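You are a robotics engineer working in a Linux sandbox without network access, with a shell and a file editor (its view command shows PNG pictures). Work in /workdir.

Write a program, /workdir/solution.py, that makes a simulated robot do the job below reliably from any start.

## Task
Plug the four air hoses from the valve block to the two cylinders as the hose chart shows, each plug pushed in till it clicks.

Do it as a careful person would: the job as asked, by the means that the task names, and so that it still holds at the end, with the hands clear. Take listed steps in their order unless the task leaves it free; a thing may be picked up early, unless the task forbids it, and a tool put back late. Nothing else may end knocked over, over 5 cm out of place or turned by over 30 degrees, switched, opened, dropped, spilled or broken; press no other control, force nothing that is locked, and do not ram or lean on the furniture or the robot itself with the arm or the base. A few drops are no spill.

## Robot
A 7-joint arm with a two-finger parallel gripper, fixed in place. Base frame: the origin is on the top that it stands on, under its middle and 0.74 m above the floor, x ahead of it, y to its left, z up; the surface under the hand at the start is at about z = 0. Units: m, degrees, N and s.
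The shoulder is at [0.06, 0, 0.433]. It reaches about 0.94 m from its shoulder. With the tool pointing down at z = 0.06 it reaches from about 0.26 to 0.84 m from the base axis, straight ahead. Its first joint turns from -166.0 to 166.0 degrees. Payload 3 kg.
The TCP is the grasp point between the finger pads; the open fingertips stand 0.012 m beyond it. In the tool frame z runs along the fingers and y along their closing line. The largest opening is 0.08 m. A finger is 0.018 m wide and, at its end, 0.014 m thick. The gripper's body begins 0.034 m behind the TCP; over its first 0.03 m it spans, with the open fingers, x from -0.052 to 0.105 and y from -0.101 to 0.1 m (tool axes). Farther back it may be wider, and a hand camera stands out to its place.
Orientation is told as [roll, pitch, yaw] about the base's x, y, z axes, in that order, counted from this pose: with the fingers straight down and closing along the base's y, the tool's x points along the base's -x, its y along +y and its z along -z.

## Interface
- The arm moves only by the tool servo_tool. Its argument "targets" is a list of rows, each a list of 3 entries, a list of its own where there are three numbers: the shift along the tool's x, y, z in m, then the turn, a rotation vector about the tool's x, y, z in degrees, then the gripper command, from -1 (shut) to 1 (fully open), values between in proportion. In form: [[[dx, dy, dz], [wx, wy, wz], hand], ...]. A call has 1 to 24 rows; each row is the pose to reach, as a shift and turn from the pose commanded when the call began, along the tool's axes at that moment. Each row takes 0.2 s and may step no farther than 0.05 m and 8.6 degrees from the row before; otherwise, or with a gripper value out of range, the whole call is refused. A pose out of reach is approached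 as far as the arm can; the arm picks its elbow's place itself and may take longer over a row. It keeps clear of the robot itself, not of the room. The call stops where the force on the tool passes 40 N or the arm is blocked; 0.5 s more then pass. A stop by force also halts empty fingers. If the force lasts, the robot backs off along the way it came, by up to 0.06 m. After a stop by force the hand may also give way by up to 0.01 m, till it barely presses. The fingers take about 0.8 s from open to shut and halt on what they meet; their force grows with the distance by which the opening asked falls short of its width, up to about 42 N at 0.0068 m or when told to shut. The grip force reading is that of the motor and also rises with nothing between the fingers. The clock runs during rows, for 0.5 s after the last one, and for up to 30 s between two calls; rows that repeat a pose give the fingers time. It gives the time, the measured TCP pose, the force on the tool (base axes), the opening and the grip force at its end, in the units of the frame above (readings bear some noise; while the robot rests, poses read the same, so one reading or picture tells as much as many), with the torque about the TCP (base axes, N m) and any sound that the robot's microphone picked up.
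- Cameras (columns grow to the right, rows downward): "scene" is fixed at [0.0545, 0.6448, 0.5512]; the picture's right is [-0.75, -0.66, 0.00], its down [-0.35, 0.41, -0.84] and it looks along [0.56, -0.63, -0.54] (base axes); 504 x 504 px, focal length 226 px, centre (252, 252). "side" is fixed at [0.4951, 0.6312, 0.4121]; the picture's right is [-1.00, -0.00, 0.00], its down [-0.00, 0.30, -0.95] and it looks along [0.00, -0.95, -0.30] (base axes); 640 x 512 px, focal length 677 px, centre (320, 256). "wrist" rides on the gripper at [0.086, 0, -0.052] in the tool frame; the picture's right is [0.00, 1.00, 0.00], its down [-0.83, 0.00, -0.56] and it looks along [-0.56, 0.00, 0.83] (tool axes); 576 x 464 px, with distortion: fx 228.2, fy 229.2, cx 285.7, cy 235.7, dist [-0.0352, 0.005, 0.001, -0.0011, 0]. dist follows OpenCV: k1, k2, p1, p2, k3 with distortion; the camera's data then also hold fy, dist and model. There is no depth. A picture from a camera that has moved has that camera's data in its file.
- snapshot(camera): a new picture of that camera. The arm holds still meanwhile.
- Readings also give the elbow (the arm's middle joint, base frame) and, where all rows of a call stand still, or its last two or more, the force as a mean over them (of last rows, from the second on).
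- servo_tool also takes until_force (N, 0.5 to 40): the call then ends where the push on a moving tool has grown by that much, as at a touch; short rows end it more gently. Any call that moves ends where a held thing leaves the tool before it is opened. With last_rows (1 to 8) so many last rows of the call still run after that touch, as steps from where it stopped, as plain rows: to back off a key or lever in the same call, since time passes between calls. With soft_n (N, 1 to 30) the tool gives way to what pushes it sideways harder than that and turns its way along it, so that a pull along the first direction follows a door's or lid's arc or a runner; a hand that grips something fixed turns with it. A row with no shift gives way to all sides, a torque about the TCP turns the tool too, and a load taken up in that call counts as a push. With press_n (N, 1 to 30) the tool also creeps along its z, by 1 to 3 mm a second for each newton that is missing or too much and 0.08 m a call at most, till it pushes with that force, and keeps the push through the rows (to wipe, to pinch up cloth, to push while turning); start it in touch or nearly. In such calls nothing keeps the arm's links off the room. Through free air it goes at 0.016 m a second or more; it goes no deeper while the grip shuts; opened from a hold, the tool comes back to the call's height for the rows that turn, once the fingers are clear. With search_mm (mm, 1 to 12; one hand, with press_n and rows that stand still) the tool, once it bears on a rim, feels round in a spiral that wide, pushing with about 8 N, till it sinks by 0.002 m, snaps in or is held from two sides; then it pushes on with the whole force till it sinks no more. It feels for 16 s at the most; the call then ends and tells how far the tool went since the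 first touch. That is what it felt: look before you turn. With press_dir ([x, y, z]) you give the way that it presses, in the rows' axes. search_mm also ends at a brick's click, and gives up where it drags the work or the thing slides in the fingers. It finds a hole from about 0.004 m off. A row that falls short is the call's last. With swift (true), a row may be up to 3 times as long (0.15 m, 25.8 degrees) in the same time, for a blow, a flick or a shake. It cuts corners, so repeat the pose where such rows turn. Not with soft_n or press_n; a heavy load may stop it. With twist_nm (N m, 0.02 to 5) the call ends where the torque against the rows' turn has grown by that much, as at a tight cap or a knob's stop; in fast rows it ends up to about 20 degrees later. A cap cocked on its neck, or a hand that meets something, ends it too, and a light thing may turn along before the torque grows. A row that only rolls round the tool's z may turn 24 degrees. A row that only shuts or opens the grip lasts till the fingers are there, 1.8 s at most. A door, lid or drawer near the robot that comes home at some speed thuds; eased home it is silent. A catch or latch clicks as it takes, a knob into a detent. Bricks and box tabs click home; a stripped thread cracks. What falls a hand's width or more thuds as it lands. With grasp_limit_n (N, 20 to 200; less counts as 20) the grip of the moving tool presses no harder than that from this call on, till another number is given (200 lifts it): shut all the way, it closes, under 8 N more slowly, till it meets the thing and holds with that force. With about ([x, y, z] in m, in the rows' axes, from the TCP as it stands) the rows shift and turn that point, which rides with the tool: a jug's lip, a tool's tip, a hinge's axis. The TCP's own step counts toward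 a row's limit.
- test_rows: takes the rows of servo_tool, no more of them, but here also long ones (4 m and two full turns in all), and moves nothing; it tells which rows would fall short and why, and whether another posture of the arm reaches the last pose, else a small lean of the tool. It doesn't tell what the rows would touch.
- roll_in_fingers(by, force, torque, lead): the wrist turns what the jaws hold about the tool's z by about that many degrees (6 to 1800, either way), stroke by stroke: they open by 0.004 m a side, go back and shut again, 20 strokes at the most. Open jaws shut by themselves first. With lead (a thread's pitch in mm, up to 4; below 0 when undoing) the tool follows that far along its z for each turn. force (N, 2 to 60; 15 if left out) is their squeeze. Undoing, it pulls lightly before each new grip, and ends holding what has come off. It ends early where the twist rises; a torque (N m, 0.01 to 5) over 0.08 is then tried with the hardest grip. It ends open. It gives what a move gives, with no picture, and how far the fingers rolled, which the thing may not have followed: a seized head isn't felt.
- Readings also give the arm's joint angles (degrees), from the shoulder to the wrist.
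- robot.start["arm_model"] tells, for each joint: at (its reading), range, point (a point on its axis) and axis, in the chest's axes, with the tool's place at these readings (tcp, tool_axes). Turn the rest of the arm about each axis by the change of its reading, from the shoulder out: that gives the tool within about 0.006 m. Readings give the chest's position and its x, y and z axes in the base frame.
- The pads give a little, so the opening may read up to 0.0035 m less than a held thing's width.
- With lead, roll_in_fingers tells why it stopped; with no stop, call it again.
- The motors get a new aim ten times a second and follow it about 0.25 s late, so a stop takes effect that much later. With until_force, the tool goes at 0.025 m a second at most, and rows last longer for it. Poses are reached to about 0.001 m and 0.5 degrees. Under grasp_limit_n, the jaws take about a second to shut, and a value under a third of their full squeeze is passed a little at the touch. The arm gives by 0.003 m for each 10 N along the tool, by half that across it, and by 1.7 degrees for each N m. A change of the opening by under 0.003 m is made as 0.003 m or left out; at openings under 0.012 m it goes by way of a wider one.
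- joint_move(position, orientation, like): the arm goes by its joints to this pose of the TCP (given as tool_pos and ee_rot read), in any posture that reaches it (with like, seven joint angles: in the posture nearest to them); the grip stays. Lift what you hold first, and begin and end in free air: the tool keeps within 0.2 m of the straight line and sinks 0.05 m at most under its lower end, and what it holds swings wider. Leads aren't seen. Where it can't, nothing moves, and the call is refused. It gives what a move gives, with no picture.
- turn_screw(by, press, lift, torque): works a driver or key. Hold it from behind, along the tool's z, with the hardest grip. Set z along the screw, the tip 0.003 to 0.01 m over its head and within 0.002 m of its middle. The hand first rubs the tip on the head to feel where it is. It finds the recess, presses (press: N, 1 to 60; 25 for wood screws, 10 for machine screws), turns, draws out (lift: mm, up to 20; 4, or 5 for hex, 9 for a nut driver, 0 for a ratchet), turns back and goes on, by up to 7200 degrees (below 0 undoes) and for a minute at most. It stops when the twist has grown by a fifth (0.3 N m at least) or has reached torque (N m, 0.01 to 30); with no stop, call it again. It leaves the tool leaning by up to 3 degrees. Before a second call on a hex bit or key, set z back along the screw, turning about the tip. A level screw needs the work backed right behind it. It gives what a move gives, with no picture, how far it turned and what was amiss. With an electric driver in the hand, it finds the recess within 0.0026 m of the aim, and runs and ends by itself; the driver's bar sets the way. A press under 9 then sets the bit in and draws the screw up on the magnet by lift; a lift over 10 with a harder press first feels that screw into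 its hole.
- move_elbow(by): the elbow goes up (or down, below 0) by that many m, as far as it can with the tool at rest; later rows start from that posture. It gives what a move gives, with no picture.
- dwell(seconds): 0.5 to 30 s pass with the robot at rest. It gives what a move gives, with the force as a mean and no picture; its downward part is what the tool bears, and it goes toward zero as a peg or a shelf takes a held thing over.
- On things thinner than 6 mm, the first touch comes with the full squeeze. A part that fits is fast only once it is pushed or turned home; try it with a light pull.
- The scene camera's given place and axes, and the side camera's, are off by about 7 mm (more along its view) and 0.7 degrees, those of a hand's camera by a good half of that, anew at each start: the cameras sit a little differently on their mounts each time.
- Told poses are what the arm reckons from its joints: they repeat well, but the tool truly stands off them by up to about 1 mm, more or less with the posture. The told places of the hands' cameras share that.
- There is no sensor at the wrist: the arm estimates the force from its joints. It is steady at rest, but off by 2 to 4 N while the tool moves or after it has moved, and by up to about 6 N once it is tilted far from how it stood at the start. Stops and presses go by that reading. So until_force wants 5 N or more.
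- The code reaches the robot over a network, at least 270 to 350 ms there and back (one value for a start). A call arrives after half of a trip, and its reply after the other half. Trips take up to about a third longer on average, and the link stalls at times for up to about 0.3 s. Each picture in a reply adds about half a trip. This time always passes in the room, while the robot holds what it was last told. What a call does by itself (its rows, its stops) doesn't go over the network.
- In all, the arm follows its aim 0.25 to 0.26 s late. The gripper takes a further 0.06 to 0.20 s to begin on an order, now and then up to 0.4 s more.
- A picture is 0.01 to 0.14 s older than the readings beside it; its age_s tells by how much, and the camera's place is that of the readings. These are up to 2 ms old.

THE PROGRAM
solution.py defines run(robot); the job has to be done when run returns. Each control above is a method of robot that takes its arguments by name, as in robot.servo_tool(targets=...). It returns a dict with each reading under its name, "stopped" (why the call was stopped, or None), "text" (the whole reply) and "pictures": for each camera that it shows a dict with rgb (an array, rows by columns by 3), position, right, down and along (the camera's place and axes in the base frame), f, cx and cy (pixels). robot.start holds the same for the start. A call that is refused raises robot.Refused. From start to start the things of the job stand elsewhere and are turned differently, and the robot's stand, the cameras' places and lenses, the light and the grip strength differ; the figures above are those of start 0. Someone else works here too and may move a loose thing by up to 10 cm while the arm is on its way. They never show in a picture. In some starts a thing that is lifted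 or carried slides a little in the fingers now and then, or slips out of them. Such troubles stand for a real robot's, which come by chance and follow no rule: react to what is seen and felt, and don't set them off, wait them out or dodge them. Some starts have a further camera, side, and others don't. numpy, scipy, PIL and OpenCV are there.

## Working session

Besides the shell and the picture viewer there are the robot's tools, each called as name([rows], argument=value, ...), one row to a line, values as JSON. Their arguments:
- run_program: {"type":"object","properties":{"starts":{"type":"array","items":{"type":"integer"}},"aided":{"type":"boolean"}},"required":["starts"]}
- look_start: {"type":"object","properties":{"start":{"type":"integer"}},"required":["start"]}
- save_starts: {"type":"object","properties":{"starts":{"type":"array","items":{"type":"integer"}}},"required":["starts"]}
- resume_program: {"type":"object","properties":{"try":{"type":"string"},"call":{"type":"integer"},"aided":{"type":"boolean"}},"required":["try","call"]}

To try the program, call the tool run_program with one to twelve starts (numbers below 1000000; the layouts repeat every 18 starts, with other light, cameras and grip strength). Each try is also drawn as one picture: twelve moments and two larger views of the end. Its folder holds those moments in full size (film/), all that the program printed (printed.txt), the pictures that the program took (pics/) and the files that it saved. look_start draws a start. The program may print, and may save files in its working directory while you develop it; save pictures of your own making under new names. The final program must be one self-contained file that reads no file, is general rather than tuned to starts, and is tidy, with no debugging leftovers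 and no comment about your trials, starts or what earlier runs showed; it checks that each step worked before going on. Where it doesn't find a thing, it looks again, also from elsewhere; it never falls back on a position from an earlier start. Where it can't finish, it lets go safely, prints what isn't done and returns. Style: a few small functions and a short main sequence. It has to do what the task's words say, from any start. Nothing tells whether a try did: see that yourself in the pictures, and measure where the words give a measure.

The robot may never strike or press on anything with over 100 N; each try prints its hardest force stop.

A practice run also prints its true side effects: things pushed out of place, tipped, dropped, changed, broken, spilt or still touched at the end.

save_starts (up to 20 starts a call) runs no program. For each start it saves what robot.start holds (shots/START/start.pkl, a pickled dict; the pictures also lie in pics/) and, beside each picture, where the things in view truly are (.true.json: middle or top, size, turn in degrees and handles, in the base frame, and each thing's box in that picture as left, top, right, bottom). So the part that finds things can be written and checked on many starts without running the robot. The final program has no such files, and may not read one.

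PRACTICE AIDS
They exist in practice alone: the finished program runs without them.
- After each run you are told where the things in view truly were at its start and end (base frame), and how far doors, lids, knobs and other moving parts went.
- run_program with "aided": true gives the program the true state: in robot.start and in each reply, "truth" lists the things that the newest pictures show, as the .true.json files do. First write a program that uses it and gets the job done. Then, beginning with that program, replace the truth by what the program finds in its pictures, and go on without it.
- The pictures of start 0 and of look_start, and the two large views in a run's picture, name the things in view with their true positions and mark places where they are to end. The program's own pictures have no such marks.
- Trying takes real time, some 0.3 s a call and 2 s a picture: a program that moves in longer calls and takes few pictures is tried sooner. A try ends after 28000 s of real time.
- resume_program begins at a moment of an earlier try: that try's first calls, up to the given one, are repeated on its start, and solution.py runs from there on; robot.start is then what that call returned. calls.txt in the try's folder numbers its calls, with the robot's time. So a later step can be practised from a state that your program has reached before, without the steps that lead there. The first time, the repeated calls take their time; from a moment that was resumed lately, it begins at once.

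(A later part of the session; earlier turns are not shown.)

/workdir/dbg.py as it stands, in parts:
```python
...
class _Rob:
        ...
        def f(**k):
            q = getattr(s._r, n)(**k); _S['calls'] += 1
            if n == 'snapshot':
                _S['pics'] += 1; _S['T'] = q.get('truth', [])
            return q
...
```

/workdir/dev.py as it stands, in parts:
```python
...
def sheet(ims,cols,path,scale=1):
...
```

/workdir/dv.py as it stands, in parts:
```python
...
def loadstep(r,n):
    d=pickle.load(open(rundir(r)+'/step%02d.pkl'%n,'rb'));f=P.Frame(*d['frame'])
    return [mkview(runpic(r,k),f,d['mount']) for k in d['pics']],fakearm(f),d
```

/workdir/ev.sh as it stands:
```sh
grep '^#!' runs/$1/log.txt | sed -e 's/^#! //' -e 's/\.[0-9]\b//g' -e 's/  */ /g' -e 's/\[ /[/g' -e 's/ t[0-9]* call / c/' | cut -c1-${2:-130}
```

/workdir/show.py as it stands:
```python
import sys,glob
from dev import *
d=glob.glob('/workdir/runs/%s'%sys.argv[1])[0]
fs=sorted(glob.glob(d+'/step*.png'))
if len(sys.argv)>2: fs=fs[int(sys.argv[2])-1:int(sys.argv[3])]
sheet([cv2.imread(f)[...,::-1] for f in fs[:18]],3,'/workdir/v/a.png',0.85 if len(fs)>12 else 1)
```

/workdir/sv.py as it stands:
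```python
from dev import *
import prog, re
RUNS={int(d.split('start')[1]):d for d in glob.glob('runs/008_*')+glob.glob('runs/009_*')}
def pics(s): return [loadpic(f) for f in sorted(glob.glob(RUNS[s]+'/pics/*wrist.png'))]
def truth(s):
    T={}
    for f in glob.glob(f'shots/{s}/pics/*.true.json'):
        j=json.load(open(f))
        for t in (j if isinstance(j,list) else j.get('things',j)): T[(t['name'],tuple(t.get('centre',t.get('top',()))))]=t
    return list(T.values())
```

run_program(starts=[18000,18002,18003,18005,18006,18007,18009,18011,18016], aided=true)

```text
start 18000: the program ran to its end; ended at 1012 s after 514 calls; force stops 6, the hardest at 59 N; side effects: none; picture: runs/013_start18000/film.png
truly, at the start (base frame, m): blue air hose middle [0.507, -0.298, 0.003]; blue hose plug middle [0.688, -0.429, 0.008], turned -37.0 degrees; blue hose plug middle [0.347, -0.143, 0.008], turned -61.0 degrees; red air hose middle [0.539, -0.138, 0.003]; red hose plug middle [0.685, -0.307, 0.008], turned -53.0 degrees; red hose plug middle [0.392, 0.032, 0.008], turned -58.0 degrees; green air hose middle [0.423, -0.157, 0.003]; green hose plug middle [0.582, -0.314, 0.008], turned -64.0 degrees; green hose plug middle [0.256, -0.009, 0.008], turned -36.0 degrees; yellow air hose middle [0.44, -0.278, 0.003]; yellow hose plug middle [0.618, -0.415, 0.008], turned -51.0 degrees; yellow hose plug middle [0.262, -0.142, 0.008], turned -45.0 degrees; hose chart middle [0.257, -0.529, 0.133], turned 135.0 degrees
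truly, at the end (base frame, m): blue air hose middle [0.496, -0.261, 0.022]; blue hose plug middle [0.49, -0.404, 0.04], turned -80.0 degrees; blue hose plug middle [0.381, -0.295, 0.04], turned 135.0 degrees; red air hose middle [0.571, -0.323, 0.02]; red hose plug middle [0.544, -0.457, 0.04], turned -50.0 degrees; red hose plug middle [0.443, -0.357, 0.04], turned -44.0 degrees; green air hose middle [0.385, -0.133, 0.02]; green hose plug middle [0.35, -0.263, 0.04], turned -169.0 degrees; green hose plug middle [0.251, -0.163, 0.04], turned 116.0 degrees; yellow air hose middle [0.437, -0.19, 0.02]; yellow hose plug middle [0.412, -0.326, 0.04], turned 136.0 degrees; yellow hose plug middle [0.303, -0.217, 0.04], turned 101.0 degrees
All four hoses are plugged in.
steps 20

start 18002: the program ran to its end; ended at 696 s after 393 calls; force stops 0; side effects: none; picture: runs/013_start18002/film.png
truly, at the start (base frame, m): blue air hose middle [0.642, -0.259, 0.003]; blue hose plug middle [0.788, -0.429, 0.008], turned -42.0 degrees; blue hose plug middle [0.496, -0.089, 0.008], turned -56.0 degrees; red air hose middle [0.568, -0.19, 0.004]; red hose plug middle [0.726, -0.349, 0.008], turned 137.0 degrees; red hose plug middle [0.416, -0.026, 0.008], turned -50.0 degrees; green air hose middle [0.416, -0.289, 0.003]; green hose plug middle [0.568, -0.454, 0.008], turned -51.0 degrees; green hose plug middle [0.264, -0.125, 0.008], turned -50.0 degrees; yellow air hose middle [0.544, -0.345, 0.003]; yellow hose plug middle [0.714, -0.491, 0.008], turned -54.0 degrees; yellow hose plug middle [0.375, -0.199, 0.008], turned -48.0 degrees; hose chart middle [0.178, -0.454, 0.133], turned 149.0 degrees
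truly, at the end (base frame, m): blue air hose middle [0.548, -0.3, 0.022]; blue hose plug middle [0.526, -0.439, 0.04], turned 51.0 degrees; blue hose plug middle [0.416, -0.33, 0.04], turned 134.0 degrees; red air hose middle [0.608, -0.36, 0.018]; red hose plug middle [0.579, -0.493, 0.04], turned -122.0 degrees; red hose plug middle [0.479, -0.392, 0.04], turned -19.0 degrees; green air hose middle [0.414, -0.166, 0.021]; green hose plug middle [0.385, -0.299, 0.04], turned -141.0 degrees; green hose plug middle [0.285, -0.199, 0.04], turned 134.0 degrees; yellow air hose middle [0.467, -0.221, 0.019]; yellow hose plug middle [0.448, -0.361, 0.04], turned -45.0 degrees; yellow hose plug middle [0.339, -0.252, 0.04], turned 77.0 degrees
All four hoses are plugged in.
steps 17

start 18003: the program ran to its end; ended at 718 s after 391 calls; force stops 0; side effects: none; picture: runs/013_start18003/film.png
truly, at the start (base frame, m): blue air hose middle [0.617, -0.185, 0.003]; blue hose plug middle [0.785, -0.334, 0.008], turned -46.0 degrees; blue hose plug middle [0.45, -0.036, 0.008], turned -46.0 degrees; red air hose middle [0.467, -0.168, 0.005]; red hose plug middle [0.673, -0.191, 0.008], turned -166.0 degrees; red hose plug middle [0.292, -0.04, 0.008], turned -93.0 degrees; green air hose middle [0.368, -0.243, 0.003]; green hose plug middle [0.527, -0.4, 0.008], turned -48.0 degrees; green hose plug middle [0.209, -0.085, 0.008], turned -47.0 degrees; yellow air hose middle [0.504, -0.247, 0.004]; yellow hose plug middle [0.659, -0.406, 0.008], turned -81.0 degrees; yellow hose plug middle [0.319, -0.13, 0.008], turned 157.0 degrees; hose chart middle [0.287, -0.584, 0.133], turned 122.0 degrees
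truly, at the end (base frame, m): blue air hose middle [0.515, -0.266, 0.026]; blue hose plug middle [0.49, -0.404, 0.04], turned 141.0 degrees; blue hose plug middle [0.381, -0.294, 0.04], turned -148.0 degrees; red air hose middle [0.532, -0.306, 0.033]; red hose plug middle [0.544, -0.457, 0.04], turned 135.0 degrees; red hose plug middle [0.443, -0.357, 0.04], turned -45.0 degrees; green air hose middle [0.379, -0.129, 0.021]; green hose plug middle [0.35, -0.264, 0.04], turned 135.0 degrees; green hose plug middle [0.25, -0.163, 0.04], turned 133.0 degrees; yellow air hose middle [0.458, -0.233, 0.024]; yellow hose plug middle [0.413, -0.326, 0.04], turned -167.0 degrees; yellow hose plug middle [0.303, -0.217, 0.04], turned 135.0 degrees
Not done: the remaining plugs couldn't be brought to their sockets. Empty sockets, from the left: [7]
steps 18

start 18005: the program ran to its end; ended at 1163 s after 592 calls; force stops 0; side effects: none; picture: runs/013_start18005/film.png
truly, at the start (base frame, m): blue air hose middle [0.411, -0.146, 0.003]; blue hose plug middle [0.609, -0.25, 0.008], turned -43.0 degrees; blue hose plug middle [0.215, -0.037, 0.008], turned -63.0 degrees; red air hose middle [0.337, -0.243, 0.003]; red hose plug middle [0.496, -0.4, 0.008], turned -49.0 degrees; red hose plug middle [0.178, -0.086, 0.008], turned -53.0 degrees; green air hose middle [0.462, -0.437, 0.003]; green hose plug middle [0.62, -0.596, 0.008], turned -49.0 degrees; green hose plug middle [0.304, -0.278, 0.008], turned -47.0 degrees; yellow air hose middle [0.433, -0.232, 0.005]; yellow hose plug middle [0.566, -0.412, 0.008], turned -74.0 degrees; yellow hose plug middle [0.321, -0.039, 0.008], turned 111.0 degrees
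truly, at the end (base frame, m): blue air hose middle [0.482, -0.305, 0.02]; blue hose plug middle [0.455, -0.439, 0.04], turned -54.0 degrees; blue hose plug middle [0.346, -0.33, 0.04], turned -29.0 degrees; red air hose middle [0.539, -0.363, 0.019]; red hose plug middle [0.509, -0.493, 0.04], turned -46.0 degrees; red hose plug middle [0.408, -0.392, 0.04], turned -25.0 degrees; green air hose middle [0.35, -0.176, 0.021]; green hose plug middle [0.315, -0.299, 0.04], turned -47.0 degrees; green hose plug middle [0.214, -0.199, 0.04], turned -44.0 degrees; yellow air hose middle [0.519, -0.234, 0.006]; yellow hose plug middle [0.377, -0.361, 0.04], turned -43.0 degrees; yellow hose plug middle [0.602, -0.117, -0.107], turned 95.0 degrees
Not done: the remaining plugs couldn't be brought to their sockets. Empty sockets, from the left: [7]
steps 25

start 18006: the program ran to its end; ended at 582 s after 310 calls; force stops 0; side effects: none; picture: runs/013_start18006/film.png
truly, at the start (base frame, m): blue air hose middle [0.545, -0.236, 0.005]; blue hose plug middle [0.723, -0.371, 0.008], turned -74.0 degrees; blue hose plug middle [0.348, -0.131, 0.008], turned 1.0 degrees; red air hose middle [0.473, -0.167, 0.003]; red hose plug middle [0.622, -0.333, 0.008], turned -48.0 degrees; red hose plug middle [0.32, -0.004, 0.008], turned -46.0 degrees; green air hose middle [0.484, -0.341, 0.003]; green hose plug middle [0.667, -0.47, 0.008], turned -38.0 degrees; green hose plug middle [0.3, -0.213, 0.008], turned -37.0 degrees; yellow air hose middle [0.353, -0.332, 0.003]; yellow hose plug middle [0.513, -0.488, 0.008], turned -58.0 degrees; yellow hose plug middle [0.192, -0.176, 0.008], turned -52.0 degrees; hose chart middle [0.118, -0.443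, 0.133], turned 140.0 degrees
truly, at the end (base frame, m): blue air hose middle [0.479, -0.301, 0.02]; blue hose plug middle [0.455, -0.439, 0.04], turned -149.0 degrees; blue hose plug middle [0.346, -0.33, 0.04], turned 133.0 degrees; red air hose middle [0.536, -0.358, 0.021]; red hose plug middle [0.508, -0.493, 0.04], turned -46.0 degrees; red hose plug middle [0.408, -0.392, 0.04], turned -42.0 degrees; green air hose middle [0.34, -0.163, 0.02]; green hose plug middle [0.315, -0.299, 0.04], turned -45.0 degrees; green hose plug middle [0.214, -0.199, 0.04], turned -43.0 degrees; yellow air hose middle [0.403, -0.226, 0.02]; yellow hose plug middle [0.377, -0.361, 0.04], turned 140.0 degrees; yellow hose plug middle [0.268, -0.252, 0.04], turned -24.0 degrees
All four hoses are plugged in.
steps 13

start 18007: the program ran to its end; ended at 713 s after 415 calls; force stops 6, the hardest at 68 N; side effects: none; picture: runs/013_start18007/film.png
truly, at the start (base frame, m): blue air hose middle [0.435, -0.114, 0.003]; blue hose plug middle [0.62, -0.24, 0.008], turned -42.0 degrees; blue hose plug middle [0.25, 0.012, 0.008], turned -39.0 degrees; red air hose middle [0.368, -0.173, 0.005]; red hose plug middle [0.494, -0.358, 0.008], turned 134.0 degrees; red hose plug middle [0.213, -0.014, 0.008], turned -33.0 degrees; green air hose middle [0.515, -0.299, 0.003]; green hose plug middle [0.648, -0.479, 0.008], turned -58.0 degrees; green hose plug middle [0.381, -0.119, 0.008], turned -56.0 degrees; yellow air hose middle [0.396, -0.241, 0.004]; yellow hose plug middle [0.583, -0.363, 0.008], turned 135.0 degrees; yellow hose plug middle [0.213, -0.116, 0.008], turned -48.0 degrees
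truly, at the end (base frame, m): blue air hose middle [0.507, -0.26, 0.023]; blue hose plug middle [0.49, -0.404, 0.04], turned 136.0 degrees; blue hose plug middle [0.382, -0.294, 0.04], turned 135.0 degrees; red air hose middle [0.57, -0.321, 0.023]; red hose plug middle [0.544, -0.457, 0.04], turned -6.0 degrees; red hose plug middle [0.443, -0.357, 0.04], turned -45.0 degrees; green air hose middle [0.376, -0.128, 0.019]; green hose plug middle [0.35, -0.264, 0.04], turned -46.0 degrees; green hose plug middle [0.25, -0.163, 0.04], turned -3.0 degrees; yellow air hose middle [0.416, -0.178, 0.019]; yellow hose plug middle [0.412, -0.326, 0.04], turned -46.0 degrees; yellow hose plug middle [0.303, -0.217, 0.04], turned -35.0 degrees
All four hoses are plugged in.
steps 18

start 18009: the program ran to its end; ended at 808 s after 456 calls; force stops 0; side effects: none; picture: runs/013_start18009/film.png
truly, at the start (base frame, m): blue air hose middle [0.543, -0.143, 0.003]; blue hose plug middle [0.697, -0.305, 0.008], turned -53.0 degrees; blue hose plug middle [0.389, 0.02, 0.008], turned -51.0 degrees; red air hose middle [0.405, -0.185, 0.003]; red hose plug middle [0.603, -0.288, 0.008], turned -41.0 degrees; red hose plug middle [0.206, -0.082, 0.008], turned -51.0 degrees; green air hose middle [0.414, -0.208, 0.006]; green hose plug middle [0.519, -0.405, 0.008], turned -29.0 degrees; green hose plug middle [0.305, -0.013, 0.008], turned -58.0 degrees; yellow air hose middle [0.464, -0.292, 0.003]; yellow hose plug middle [0.624, -0.45, 0.008], turned -58.0 degrees; yellow hose plug middle [0.3, -0.14, 0.008], turned -46.0 degrees; hose chart middle [0.202, -0.439, 0.133], turned 132.0 degrees
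truly, at the end (base frame, m): blue air hose middle [0.55, -0.301, 0.02]; blue hose plug middle [0.525, -0.439, 0.04], turned 135.0 degrees; blue hose plug middle [0.416, -0.33, 0.04], turned 134.0 degrees; red air hose middle [0.609, -0.362, 0.024]; red hose plug middle [0.579, -0.493, 0.04], turned -46.0 degrees; red hose plug middle [0.479, -0.392, 0.04], turned -45.0 degrees; green air hose middle [0.414, -0.165, 0.019]; green hose plug middle [0.385, -0.299, 0.04], turned -74.0 degrees; green hose plug middle [0.285, -0.199, 0.04], turned 132.0 degrees; yellow air hose middle [0.473, -0.225, 0.022]; yellow hose plug middle [0.448, -0.361, 0.04], turned 136.0 degrees; yellow hose plug middle [0.339, -0.252, 0.04], turned -45.0 degrees; hose chart middle [0.202, -0.439, 0.133], turned 132.0 degrees
All four hoses are plugged in.
steps 20

start 18011: the program ran to its end; ended at 538 s after 300 calls; force stops 0; side effects: none; picture: runs/013_start18011/film.png
truly, at the start (base frame, m): blue air hose middle [0.592, -0.111, 0.003]; blue hose plug middle [0.763, -0.255, 0.008], turned -47.0 degrees; blue hose plug middle [0.421, 0.034, 0.008], turned -45.0 degrees; red air hose middle [0.658, -0.205, 0.003]; red hose plug middle [0.825, -0.355, 0.008], turned -45.0 degrees; red hose plug middle [0.491, -0.056, 0.008], turned -50.0 degrees; green air hose middle [0.577, -0.294, 0.003]; green hose plug middle [0.76, -0.423, 0.008], turned -39.0 degrees; green hose plug middle [0.394, -0.165, 0.008], turned -37.0 degrees; yellow air hose middle [0.491, -0.318, 0.003]; yellow hose plug middle [0.654, -0.472, 0.008], turned -57.0 degrees; yellow hose plug middle [0.328, -0.165, 0.008], turned -51.0 degrees; hose chart middle [0.209, -0.469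, 0.133], turned 143.0 degrees
truly, at the end (base frame, m): blue air hose middle [0.62, -0.301, 0.021]; blue hose plug middle [0.596, -0.439, 0.04], turned 92.0 degrees; blue hose plug middle [0.487, -0.33, 0.04], turned 50.0 degrees; red air hose middle [0.68, -0.361, 0.02]; red hose plug middle [0.65, -0.493, 0.04], turned -46.0 degrees; red hose plug middle [0.549, -0.392, 0.04], turned 106.0 degrees; green air hose middle [0.483, -0.164, 0.02]; green hose plug middle [0.456, -0.299, 0.04], turned -62.0 degrees; green hose plug middle [0.356, -0.199, 0.04], turned -16.0 degrees; yellow air hose middle [0.538, -0.22, 0.02]; yellow hose plug middle [0.518, -0.361, 0.04], turned 136.0 degrees; yellow hose plug middle [0.409, -0.252, 0.04], turned 99.0 degrees
All four hoses are plugged in.
steps 13

start 18016: the program ran to its end; ended at 601 s after 342 calls; force stops 0; side effects: none; picture: runs/013_start18016/film.png
truly, at the start (base frame, m): blue air hose middle [0.455, 0.239, 0.003]; blue hose plug middle [0.679, 0.247, 0.008], turned -5.0 degrees; blue hose plug middle [0.231, 0.23, 0.008], turned -2.0 degrees; red air hose middle [0.614, 0.079, 0.003]; red hose plug middle [0.838, 0.095, 0.008], turned -23.0 degrees; red hose plug middle [0.392, 0.056, 0.008], turned -17.0 degrees; green air hose middle [0.621, 0.018, 0.003]; green hose plug middle [0.845, 0.021, 0.008], turned -5.0 degrees; green hose plug middle [0.397, 0.014, 0.008], turned 2.0 degrees; yellow air hose middle [0.44, 0.092, 0.005]; yellow hose plug middle [0.652, 0.024, 0.01], turned -98.0 degrees; yellow hose plug middle [0.227, 0.156, 0.008], turned 69.0 degrees; hose chart middle [0.502, -0.254, 0.133], turned 161.0 degrees
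truly, at the end (base frame, m): blue air hose middle [0.549, 0.126, 0.023]; blue hose plug middle [0.632, 0.011, 0.04], turned 180.0 degrees; blue hose plug middle [0.478, 0.011, 0.04], turned -179.0 degrees; red air hose middle [0.604, 0.116, 0.023]; red hose plug middle [0.708, 0.011, 0.04], turned -180.0 degrees; red hose plug middle [0.566, 0.011, 0.04], turned 0.0 degrees; green air hose middle [0.36, 0.125, 0.02]; green hose plug middle [0.434, 0.011, 0.04], turned -1.0 degrees; green hose plug middle [0.292, 0.011, 0.04], turned 1.0 degrees; yellow air hose middle [0.456, 0.124, 0.021]; yellow hose plug middle [0.522, 0.011, 0.04], turned 180.0 degrees; yellow hose plug middle [0.368, 0.011, 0.04], turned 180.0 degrees
All four hoses are plugged in.
steps 15
```

```bash
cd /workdir && for s in 18000 18003 18005 18007; do echo "== $s"; bash ev.sh 013_start$s 115; done; for s in 18002 18006 18009 18011 18016; do echo "== $s"; bash ev.sh 013_start$s 100 | grep -v '^[0-9]'; done; grep -c unwind runs/013*/log.txt
```

```text
== 18000
1 c25 rR rR ym ym bR bm gR gR | g7 sides30 0 [124 303 8 94 0] -> IN
2 c47 rR rR ym yS bR bm gR gH | g5 sides15 0 [138 -131 8 250 0] -> IN
3 c69 rR rR ym yS bR bm gH gH | b1 sides15 0 [131 -280 8 282 0] -> IN
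4 c91 rR rR ym yS bH bR gH gH | b4 sides30 0 [87 183 8 123 0] -> IN
 STOP [83 20 78 180 30] [193. 134. 69.] in row 8: the force on the tool passed its limit at 
 carry failed w 17
5 c119 rR rR ym yS bH bS gH gH | b4 sides15 0 [93 183 17 119 10] -> IN
 push failed
 STOP [94 182 25 120 15] [92. 183. 36.] in row 5: the force on the tool changed by as much a
6 c160 rR rR ym yS bH bS gH gH | b4 hose5 0 [120 156 3 169 0] -> [130 109 3 85 0]
7 c180 rR rR ym yS bH bR gH gH | b4 sides30 0 [123 157 8 73 0] -> IN
 STOP [83 20 78 180 30] [187. 133. 69.] in row 6: the force on the tool passed its limit at 
 carry failed w 16
8 c208 rR rR ym yS bH bR gH gH | b4 sides15 0 [123 159 8 75 0] -> IN
 STOP [80 20 78 180 15] [186. 134. 69.] in row 6: the force on the tool passed its limit at 
 carry failed w 17
9 c236 rR rR ym yS bH bR gH gH | b4 sides15 0 [123 159 8 77 0] -> IN
 STOP [80 20 78 180 15] [186. 134. 70.] in row 6: the force on the tool passed its limit at 
 carry failed w 17
10 c264 rR rR ym yS bH bm gH gH | b4 sides15 0 [122 161 8 77 0] -> IN
 STOP [80 20 78 180 15] [186. 135. 69.] in row 6: the force on the tool passed its limit at 
 carry failed w 17
11 c292 rR rR ym yS bH bm gH gH | b4 sides15 0 [122 162 8 78 0] -> IN
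 STOP [80 20 78 180 15] [186. 135. 69.] in row 6: the force on the tool passed its limit at 
 carry failed w 17
12 c320 rR rR ym yS bH bm gH gH | b4 hose5 0 [136 118 3 138 0] -> [160 149 3 85 0]
13 c340 rR rR ym yS bH bm gH gH | b4 sides15 0 [167 191 9 46 0] -> IN
14 c363 rR rR ym yS bH bH gH gH | y3 ends30 -90 [93 -222 8 278 0] -> [225 -260 8 292 0]
15 c383 rm rR yR ym bH bH gH gH | y3 sides15 0 [224 -259 8 291 0] -> [210 -300 8 290 0]
16 c403 rR rR yR ym bH bH gH gH | y3 sides15 0 [209 -298 8 291 0] -> IN
17 c425 rR rR yH yR bH bH gH gH | y6 sides30 0 [50 142 8 170 0] -> IN
 STOP [54 142 78 172 30] [54. 143. 78.] in row 4: the held thing left the tool; the commande
 carry failed w 0
18 c448 rR rR yH yR bH bH gH gH | y6 sides30 0 [44 146 7 172 0] -> IN
19 c470 rR rR yH yH bH bH gH gH | r2 sides15 0 [248 235 8 84 0] -> IN
20 c492 rR rH yH yH bH bH gH gH | r0 sides15 0 [203 -275 8 224 0] -> IN
steps 20 calls 514 real 1348 s
== 18003
1 c24 rR rR yR ym bR bR gm gS | g5 ends30 -90 [39 -148 8 270 0] -> [180 -200 8 286 0]
2 c44 rR rR yR ym bR bR gR gm | g7 ends30 90 [47 209 8 106 0] -> [180 240 8 90 0]
3 c64 rR rR yR ym bR bR gR gR | y3 sides15 0 [128 -244 8 265 0] -> IN
4 c86 rm rR yH ym bR bR gR gR | y6 ends30 90 [88 211 8 114 0] -> [120 320 8 85 0]
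 STOP [128 322 23 175 30] [129. 323. 26.] in row 6: the force on the tool changed by as much a
5 c106 rm rm yH yR bR bR gR gR | y6 sides30 0 [118 318 10 80 12] -> IN
6 c128 rm rR yH yH bR bR gR gR | g7 sides30 0 [180 236 8 104 0] -> IN
7 c150 rm rR yH yH bR bR gR gH | g5 sides15 0 [195 -139 8 275 0] -> IN
8 c172 rm rR yH yH bR bR gH gH | r2 sides15 0 [122 265 8 82 0] -> IN
9 c195 rm rH yH yH bR bR gH gH | r0 sides30 0 [268 -147 8 328 0] -> IN
 STOP [265 -145 78 328 30] [265. -146. 79.] in row 4: the held thing left the tool; the commande
 carry failed w 0
10 c218 rm rH yH yS bR b? gH gR | b4 hose5 0 [250 76 3 101 0] -> [185 322 3 98 0]
 take failed
11 c238 rS rH yH yS bR b? gH g? | r0 hose5 -180 [226 -128 3 321 0] -> [190 -229 3 275 0]
12 c259 rR rH yH yS bR bR gH gR | g7 sides30 0 [18 207 39 181 6] -> IN
 HEARD pop [49 207 48 180 30]
13 c287 rR rH yH yS bR bR gH gH | r0 sides15 0 [188 -249 8 287 0] -> IN
14 c309 rH rH yH yS bR bR gH gH | b1 sides30 0 [267 -280 8 272 0] -> IN
15 c331 rH rH yH ym bH bR gH gH | b4 sides15 0 [240 172 8 93 0] -> IN
16 c353 rH rH yH yS bH bH gH gH None
17 c365 rH rH yH yS bH bH gH gH None
18 c377 rH rH yH yS bH bH gH gH None
steps 18 calls 391 real 976 s
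== 18005
1 c25 rm rS ym yS bR bR gS gm | g7 ends35 90 [17 79 8 93 0] -> [240 380 8 73 0]
2 c45 rm rS ym ym bR bR gS gR | g5 hose5 0 [110 92 3 235 0] -> [164 -137 3 262 0]
3 c65 rm rS ym ym bR bR gR gm | g5 sides30 0 [79 -125 8 148 0] -> IN
 STOP [83 -127 78 150 30] [83. -127. 78.] in row 4: the held thing left the tool; the commande
 carry failed w 0
4 c88 rS rS yR yR bR bS gR gS | g5 sides15 0 [67 -134 14 165 1] -> IN
5 c114 rm rS yS yR bR bS gH gm | g7 ends30 90 [169 185 9 97 -2] -> [195 320 8 85 0]
 take failed
6 c136 rm rS yR yR bR bS gH gS | g7 hose5 180 [126 166 3 0 0] -> [249 116 3 85 0]
 close: none
7 c152 rm rS yR yS bR bS gH gS | g7 ends30 90 [159 184 8 111 -3] -> [255 260 8 85 0]
 take failed
8 c174 rm rS yR yR bR bS gH gS | g7 ends30 90 [160 183 8 110 -2] -> [195 320 8 85 0]
 take failed
9 c196 rm rS yS yR bR bS gH gS | g7 hose5 0 [194 112 3 112 0] -> [248 143 3 85 0]
10 c216 rm rS yS yS bR bS gH gm | g7 sides15 0 [209 204 9 124 0] -> IN
 STOP [210 203 78 128 15] [210. 204. 78.] in row 4: the held thing left the tool; the commande
 carry failed w 0
11 c239 rm rS yR yS bR bS gH gS | g7 sides15 0 [209 210 11 123 6] -> IN
 push failed
12 c280 rm rS yR ym bR bS gH gS | g7 sides15 0 [209 209 9 126 6] -> IN
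 push failed
13 c321 rm rS yR yR bR bS gH gm | g7 sides15 0 [211 209 9 126 4] -> IN
 push failed
14 c362 rm rS yR yR bR bS gH gm | g7 sides15 0 [217 208 6 123 0] -> IN
15 c384 rm rS yS yR bR bS gH gH | r0 ends30 -90 [36 -123 8 256 0] -> [240 -240 8 288 0]
16 c404 rR rS yS yR bR bS gH gH | r0 sides15 0 [238 -238 8 289 0] -> IN
17 c426 rH rS yS yR bR bS gH gH | r2 hose5 0 [140 0 3 90 0] -> [166 -195 3 85 0]
18 c446 rH rm yS yR bR bS gH gH | r2 ends30 90 [138 -46 11 144 2] -> [210 -40 8 85 0]
19 c466 rH rR yS yR bm bS gH gH | r2 sides15 0 [210 -37 8 105 0] -> IN
20 c488 rH rH yR yS bR bS gH gH | y3 sides15 0 [111 -173 8 258 0] -> IN
21 c510 rH rH yH yS bR bS gH gH | b1 sides15 0 [253 -94 8 273 0] -> IN
22 c532 rH rH yH ym bH bR gH gH | b4 sides30 0 [149 224 8 97 0] -> IN
23 c554 rH rH yH yS bH bH gH gH None
24 c566 rH rH yH yS bH bH gH gH None
25 c578 rH rH yH yS bH bH gH gH None
steps 25 calls 592 real 1682 s
== 18007
1 c24 rm rS ym yS bR bR gS gR | r0 ends30 -90 [48 -94 8 255 0] -> [195 -220 8 281 0]
2 c44 rR rm ym ym bR bR gS gm | y6 ends35 90 [20 258 12 86 7] -> [240 340 8 75 0]
3 c64 rR rm yR yR bR bR gS gm | y3 sides15 0 [113 -72 8 258 0] -> IN
4 c86 rR rm yH yR bR bR gS gm | y6 sides15 0 [236 308 8 74 0] -> IN
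5 c108 rR rm yH yH bR bR gS gS | b1 sides15 0 [216 -99 8 280 0] -> IN
6 c130 rR rm yH yH bH bR gS gS | b4 sides15 0 [168 205 8 101 0] -> IN
7 c152 rR rm yH yH bH bH gS gS | r2 ends30 90 [97 200 8 98 0] -> [210 220 8 88 0]
8 c172 rR rR yH yH bH bH gS gS | g7 ends30 90 [131 130 8 83 0] -> [225 380 8 77 0]
 STOP [233 381 78 167 30] [148. 204. 70.] in row 5: the force on the tool passed its limit at 
 carry failed w 29
9 c198 rR rR yH yH bH bH gm gR | g7 sides30 0 [136 201 8 78 0] -> IN
10 c221 rR rR yH yH bH bH gS gH | g5 sides15 0 [117 -131 8 250 0] -> IN
 STOP [118 -130 15 250 15] [115. -131. 23.] in row 6: the force on the tool changed by as much a
 take failed
11 c242 rR rR yH yH bH bH gS gH | g5 sides15 0 [122 -131 8 249 0] -> IN
 STOP [122 -131 15 248 15] [120. -132. 19.] in row 5: the force on the tool changed by as much a
 take failed
12 c263 rR rR yH yH bH bH gS gH | g5 hose5 -180 [146 -74 3 259 0] -> [234 43 3 275 0]
 STOP [234 43 45 95 5] [189. -3. 48.] in row 6: the force on the tool passed its limit at 
 carry failed w 4
 STOP [188 -3 13 87 4] [187. -5. 18.] in row 5: the force on the tool changed by as much a
 STOP [190 -140 250 180 18] [168. -6. 96.] in row 3: the force on the tool passed its limit at 
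 STOP [240 10 250 180 18] [150. -6. 111.] in row 3: the force on the tool passed its limit at 
 STOP [226 142 230 180 18] [140. -0. 125.] in row 4: the force on the tool passed its limit at 
 STOP [300 -200 220 210 25] [148. -33. 131.] in row 5: the force on the tool passed its limit at 
13 c289 rR rR yH yH bR bH gS gH | b1 sides15 0 [25 -132 38 184 8] -> IN
 HEARD pop [46 -132 46 180 15]
14 c309 rR rR yH yH bH bH gS gH | g5 hose5 0 [192 16 3 259 0] -> [217 10 3 275 0]
15 c329 rR rR yH yH bH bH gm gH | g5 ends30 -90 [201 -73 8 252 0] -> [240 0 8 275 0]
16 c349 rR rS yH yH bH bH gR gH | g5 sides15 0 [240 -2 8 248 0] -> IN
17 c371 rR rR yH yH bH bH gH gH | r2 sides15 0 [213 225 8 81 0] -> IN
18 c393 rR rH yH yH bH bH gH gH | r0 sides15 0 [172 -288 8 219 0] -> IN
steps 18 calls 415 real 976 s
== 18002
 STOP [83 208 78 180 30] [217. 393. 78.] in row 1: the held thing left the tool; the commande
 HEARD thud [83 208 78 180 30]
 carry failed w 0
 STOP [209 -208 78 265 15] [209. -208. 77.] in row 4: the held thing left the tool; the commande
 carry failed w 0
steps 17 calls 393 real 834 s
== 18006
steps 13 calls 310 real 784 s
== 18009
 STOP [264 -119 78 205 30] [263. -122. 79.] in row 4: the held thing left the tool; the commande
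 carry failed w 17
 STOP [238 280 78 86 15] [238. 280. 78.] in row 4: the held thing left the tool; the commande
 carry failed w 0
 STOP [84 -122 78 150 30] [84. -122. 78.] in row 3: the held thing left the tool; the commande
 carry failed w 18
 STOP [64 254 22 189 30] [64. 254. 31.] in row 5: the force on the tool changed by as much a
 take failed
steps 20 calls 456 real 1040 s
== 18011
steps 13 calls 300 real 676 s
== 18016
 STOP [178 158 15 70 15] [179. 158. 19.] in row 6: the force on the tool changed by as much a
 take failed
steps 15 calls 342 real 785 s
runs/013_start18000/log.txt:1
runs/013_start18002/log.txt:0
runs/013_start18003/log.txt:2
runs/013_start18005/log.txt:1
runs/013_start18006/log.txt:2
runs/013_start18007/log.txt:1
runs/013_start18009/log.txt:0
runs/013_start18011/log.txt:0
runs/013_start18016/log.txt:1
```

```bash
cd /workdir && python3 show.py 013_start18005 1 18 && cp v/a.png v/b.png && python3 show.py 013_start18003 1 18
```

```text
(no output)
```

View /workdir/v/b.png

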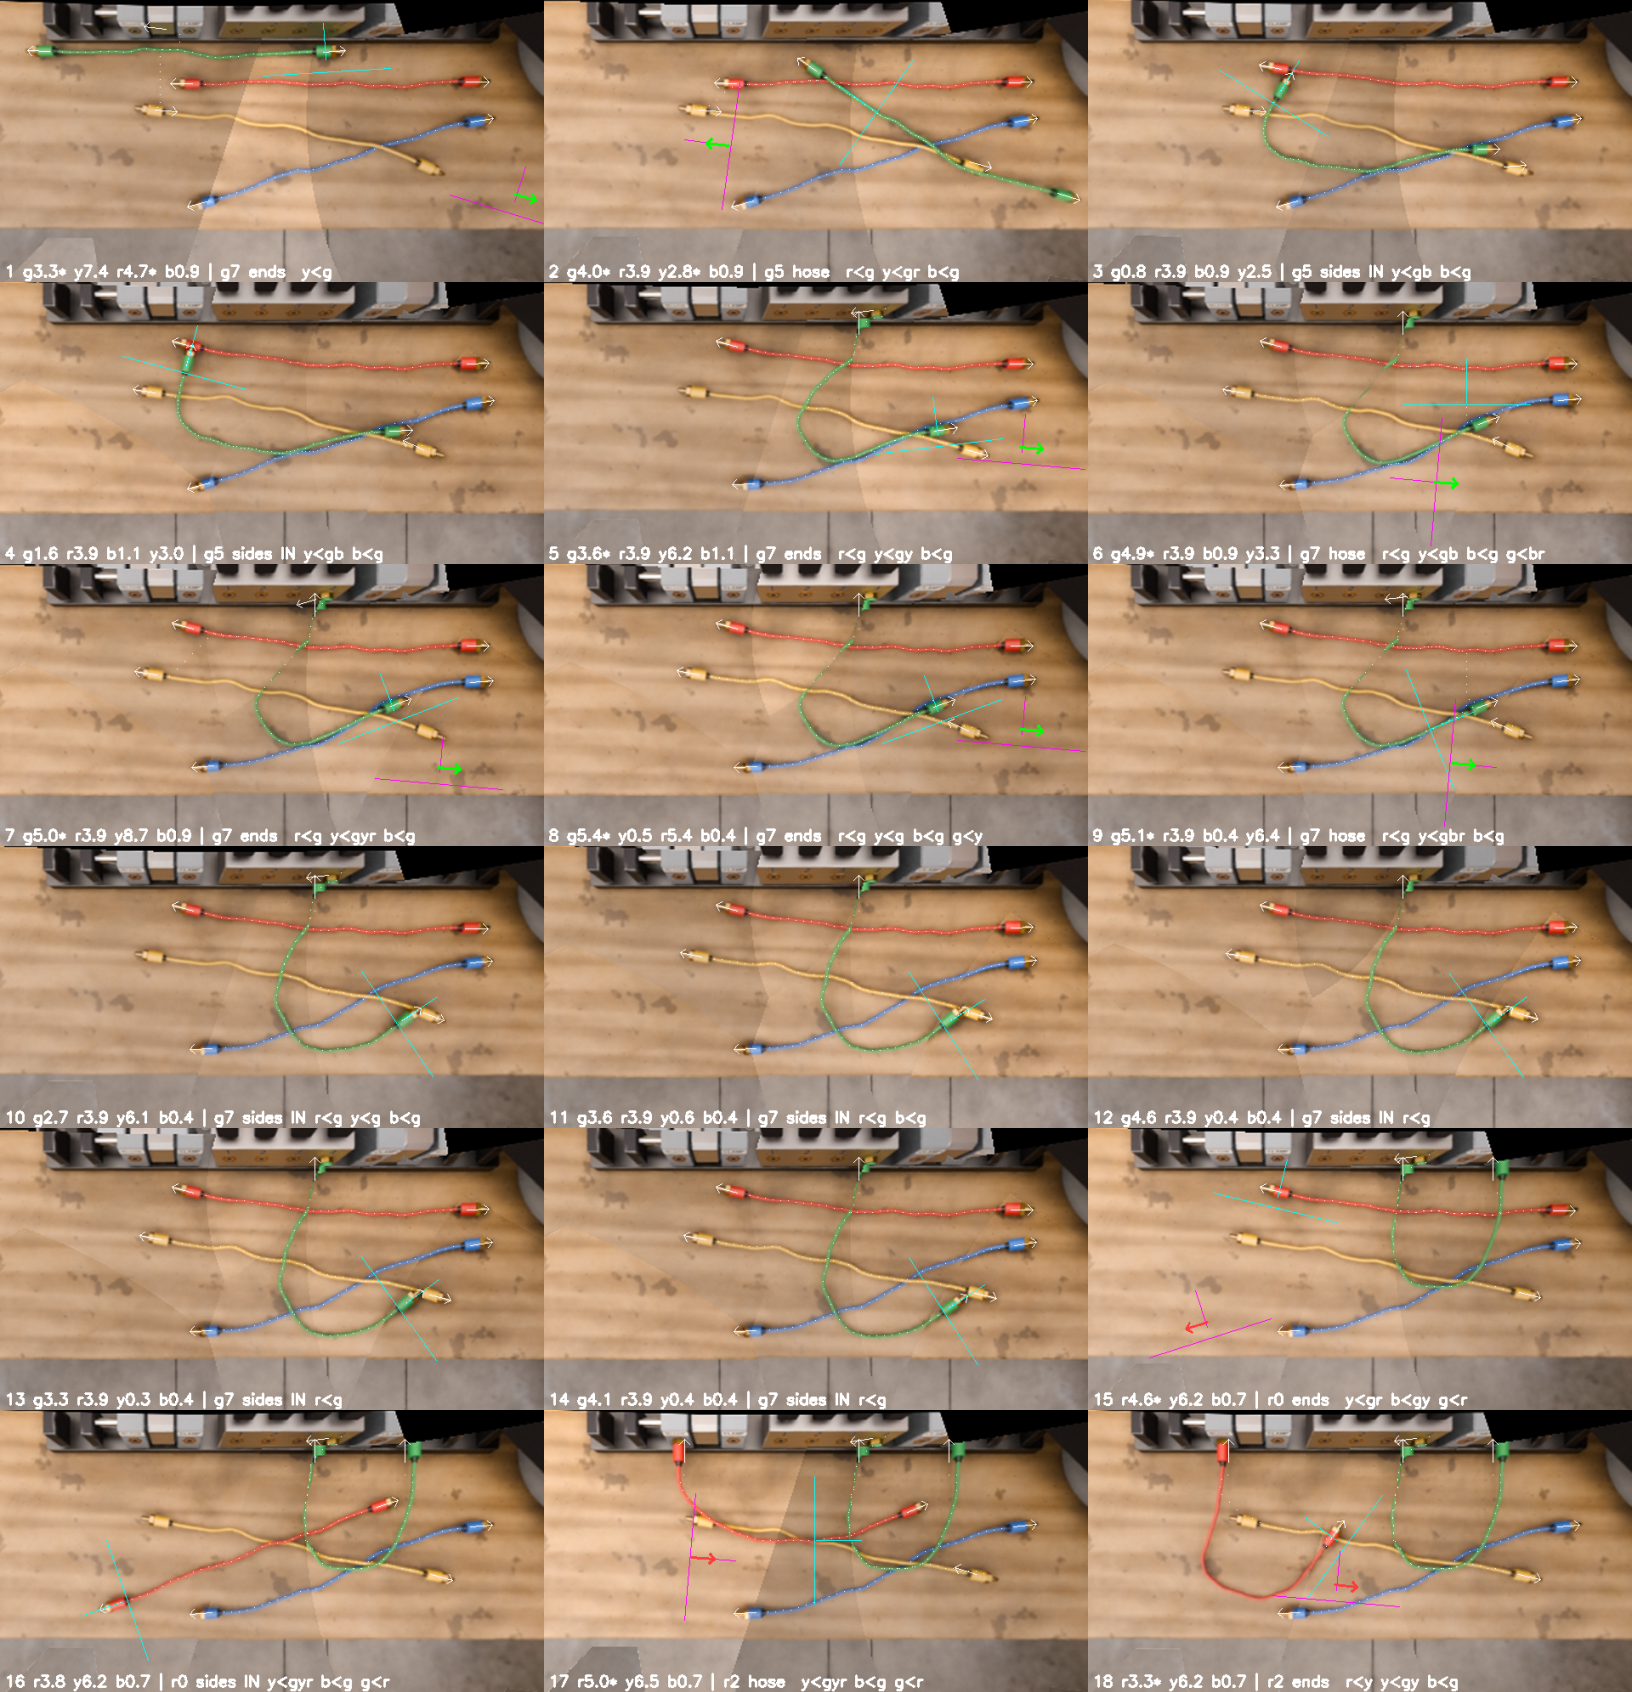

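```bash
cd /workdir && cat > show.py <<'E'
import sys,glob
from dev import *
fs=[]
for a in sys.argv[1:]:
    r,_,st=a.partition(':');d=glob.glob('/workdir/runs/%s'%r)[0];all_=sorted(glob.glob(d+'/step*.png'))
    if not st: fs+=all_;continue
    for part in st.split(','):
        lo,_,hi=part.partition('-');fs+=[f for f in all_ if int(lo)<=int(f[-6:-4])<=int(hi or lo)]
sheet([cv2.imread(f)[...,::-1] for f in fs[:24]],3,'/workdir/v/a.png',0.75 if len(fs)>12 else 0.9)
E
python3 show.py 013_start18000:1-7,13,14,17,99 013_start18007:1,3,5,7-13,16,99
```

```text
(no output)
```

View /workdir/v/a.png

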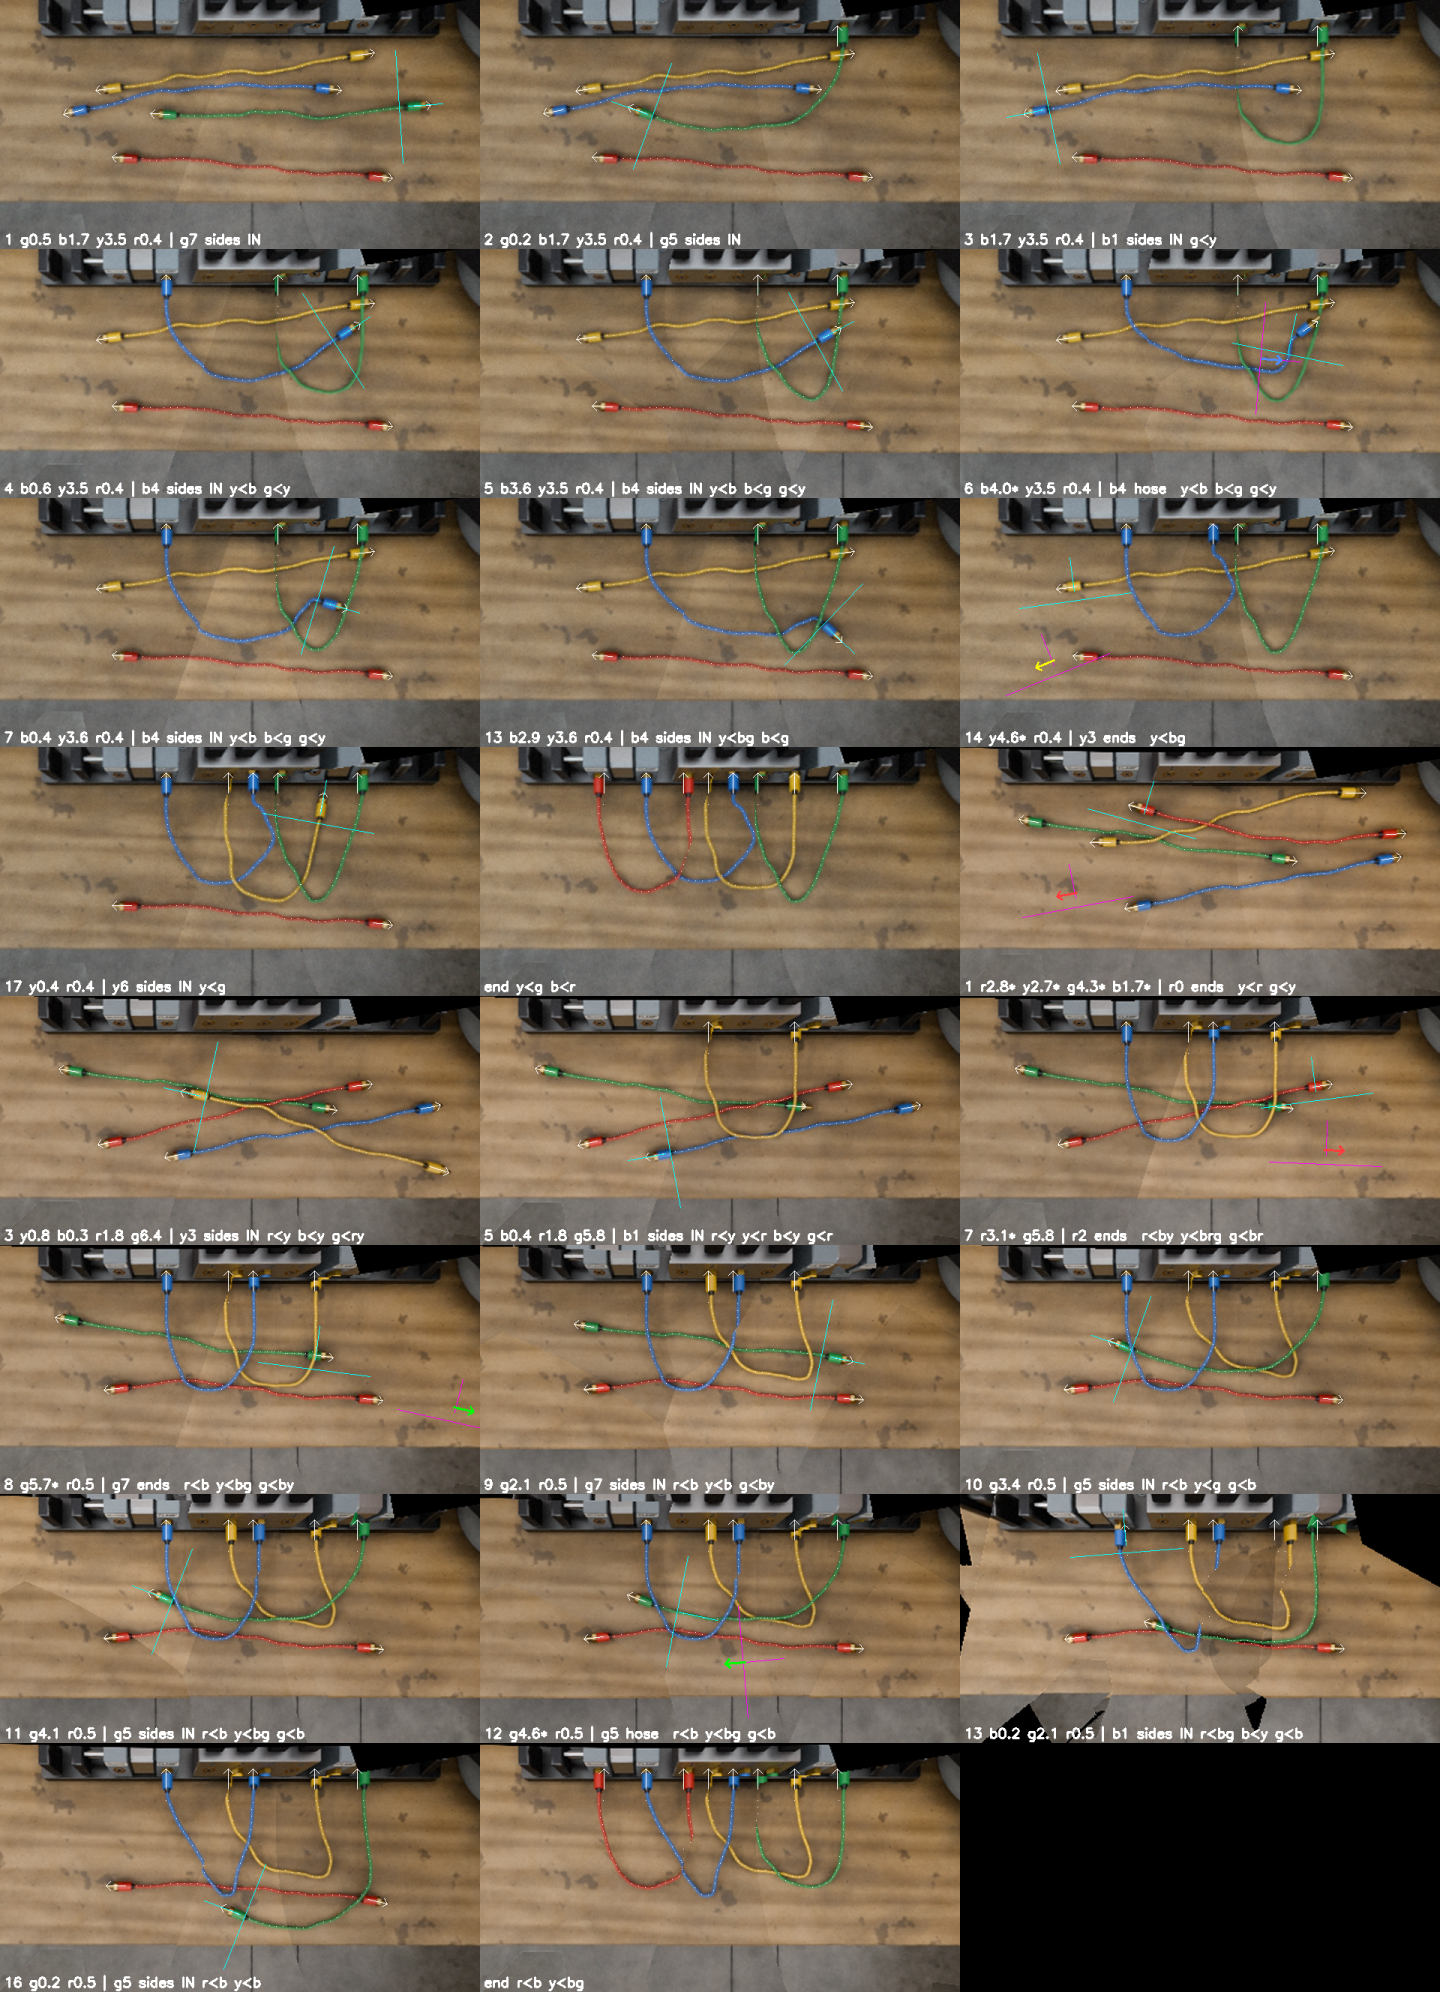

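```bash
cd /workdir && grep -A22 '^#! 12 ' runs/013_start18007/log.txt | grep -v '^#!  ' | cut -c1-150 | tail -17 && cat > t19.py <<'E'
from dv import *
ims=[]
V,arm,d=loadstep('013_start18007',13);ims+=[V[0].rgb,V[1].rgb]
for r,n,ks in (('013_start18005',1,(0,1)),('013_start18003',16,(0,1))):
    V,arm,d=loadstep(r,n)
    for k in ks: ims+=[V[k].rgb,np.uint8(255*V[k].maps['yellow'])]
sheet(ims,4,'v/a.png',0.8)
E
python3 t19.py
```

```text
  pic 82 call 265
  t467 [  95.2 -149.5 112.8   79   5] e [ 1.7  0.1 -0.2] F [-0.  1. -1.] w79.9 q [-38, 42, 2, 106, 1, 36, 19] s0.0   
  pic 83 call 267
## close [ 147.5  -74.3   3.0  256   0] err al -63.3 ac -0.0 z -5.0 h 5 p 0
  t469 [ 147.5  -74.3  92.8   76   5] e [ 1.9  0.5 -0.5] F [ 1. -0. -1.] w20.2 q [-33, 38, 4, 120, 1, 26, 28] s0.0   
  t470 [ 147.5  -74.3  32.8   76   5] e [ 2.1  0.3 -0.8] F [ 0. -0.  1.] w20.2 q [-32, 47, 3, 115, 1, 21, 27] s0.0   
  t472 [ 147.5  -74.3  12.8   76   5] e [-0.7  0.4  0. ] F [0. 0. 1.] w20.2 q [-32, 50, 2, 114, 1, 20, 28] s0.0 {'until_force': 10}  
  t474 [ 147.5  -74.3  12.8   76   5] e [-0.6  0.5  0. ] F [ 0.  1. -0.] w4.1 q [-32, 50, 2, 114, 1, 21, 28] s0.0 {'grasp_limit_n': 20}  
  t476 [ 147.5  -74.3  45.0   76   5] e [-0.5  0.2  0. ] F [ 0. -0. -0.] w4.1 q [-32, 45, 2, 116, 2, 23, 28] s0.0   
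  t478 [ 234.4   43.8  45.0   95   5] e [-45.9 -47.    2.5] F [-4. -2.  0.] w4.0 q [-25, 41, 2, 128, -2, 16, 27] s0.0  stopped in row 6: the force on 
  t479 [ 188.5   -3.2  33.8   87   4] e [-1.1 -0.6 -0.2] F [-3. -1. -0.] w4.1 q [-25, 43, 2, 126, -2, 15, 26] s0.0   
  t482 [ 188.5   -3.2  13.8   87   4] e [-1.7 -1.6  3.9] F [-5. -2.  2.] w4.0 q [-25, 46, 2, 125, -2, 13, 27] s0.0 {'until_force': 10} stopped in row 
  t484 [ 186.8   -4.8  17.7   87   4] e [-3.7 -1.8  1.9] F [-8. -4.  1.] w19.1 q [-25, 45, 1, 125, -2, 13, 27] s0.0   
  t486 [ 187.7   -4.8  77.7   87   4] e [-3.5 -0.5 -1.9] F [-12.  -7.  -2.] w18.4 q [-24, 36, 1, 130, -1, 18, 27] s0.0   
  t487 [ 190.0 -140.0 250.0  180  18] e [ -21.5  134.2 -153.8] F [-12.  -4.  -5.] w48.2 q [-24, 32, 0, 132, -2, 21, 28] s0.0  stopped in row 3: the fo
  pic 84 call 279
  t489 [ 240.0   10.0 250.0  180  18] e [ -89.9  -15.9 -139.3] F [-8. -2. -3.] w74.9 q [-23, 30, -2, 133, -3, 23, 29] s0.2  stopped in row 3: the forc
```

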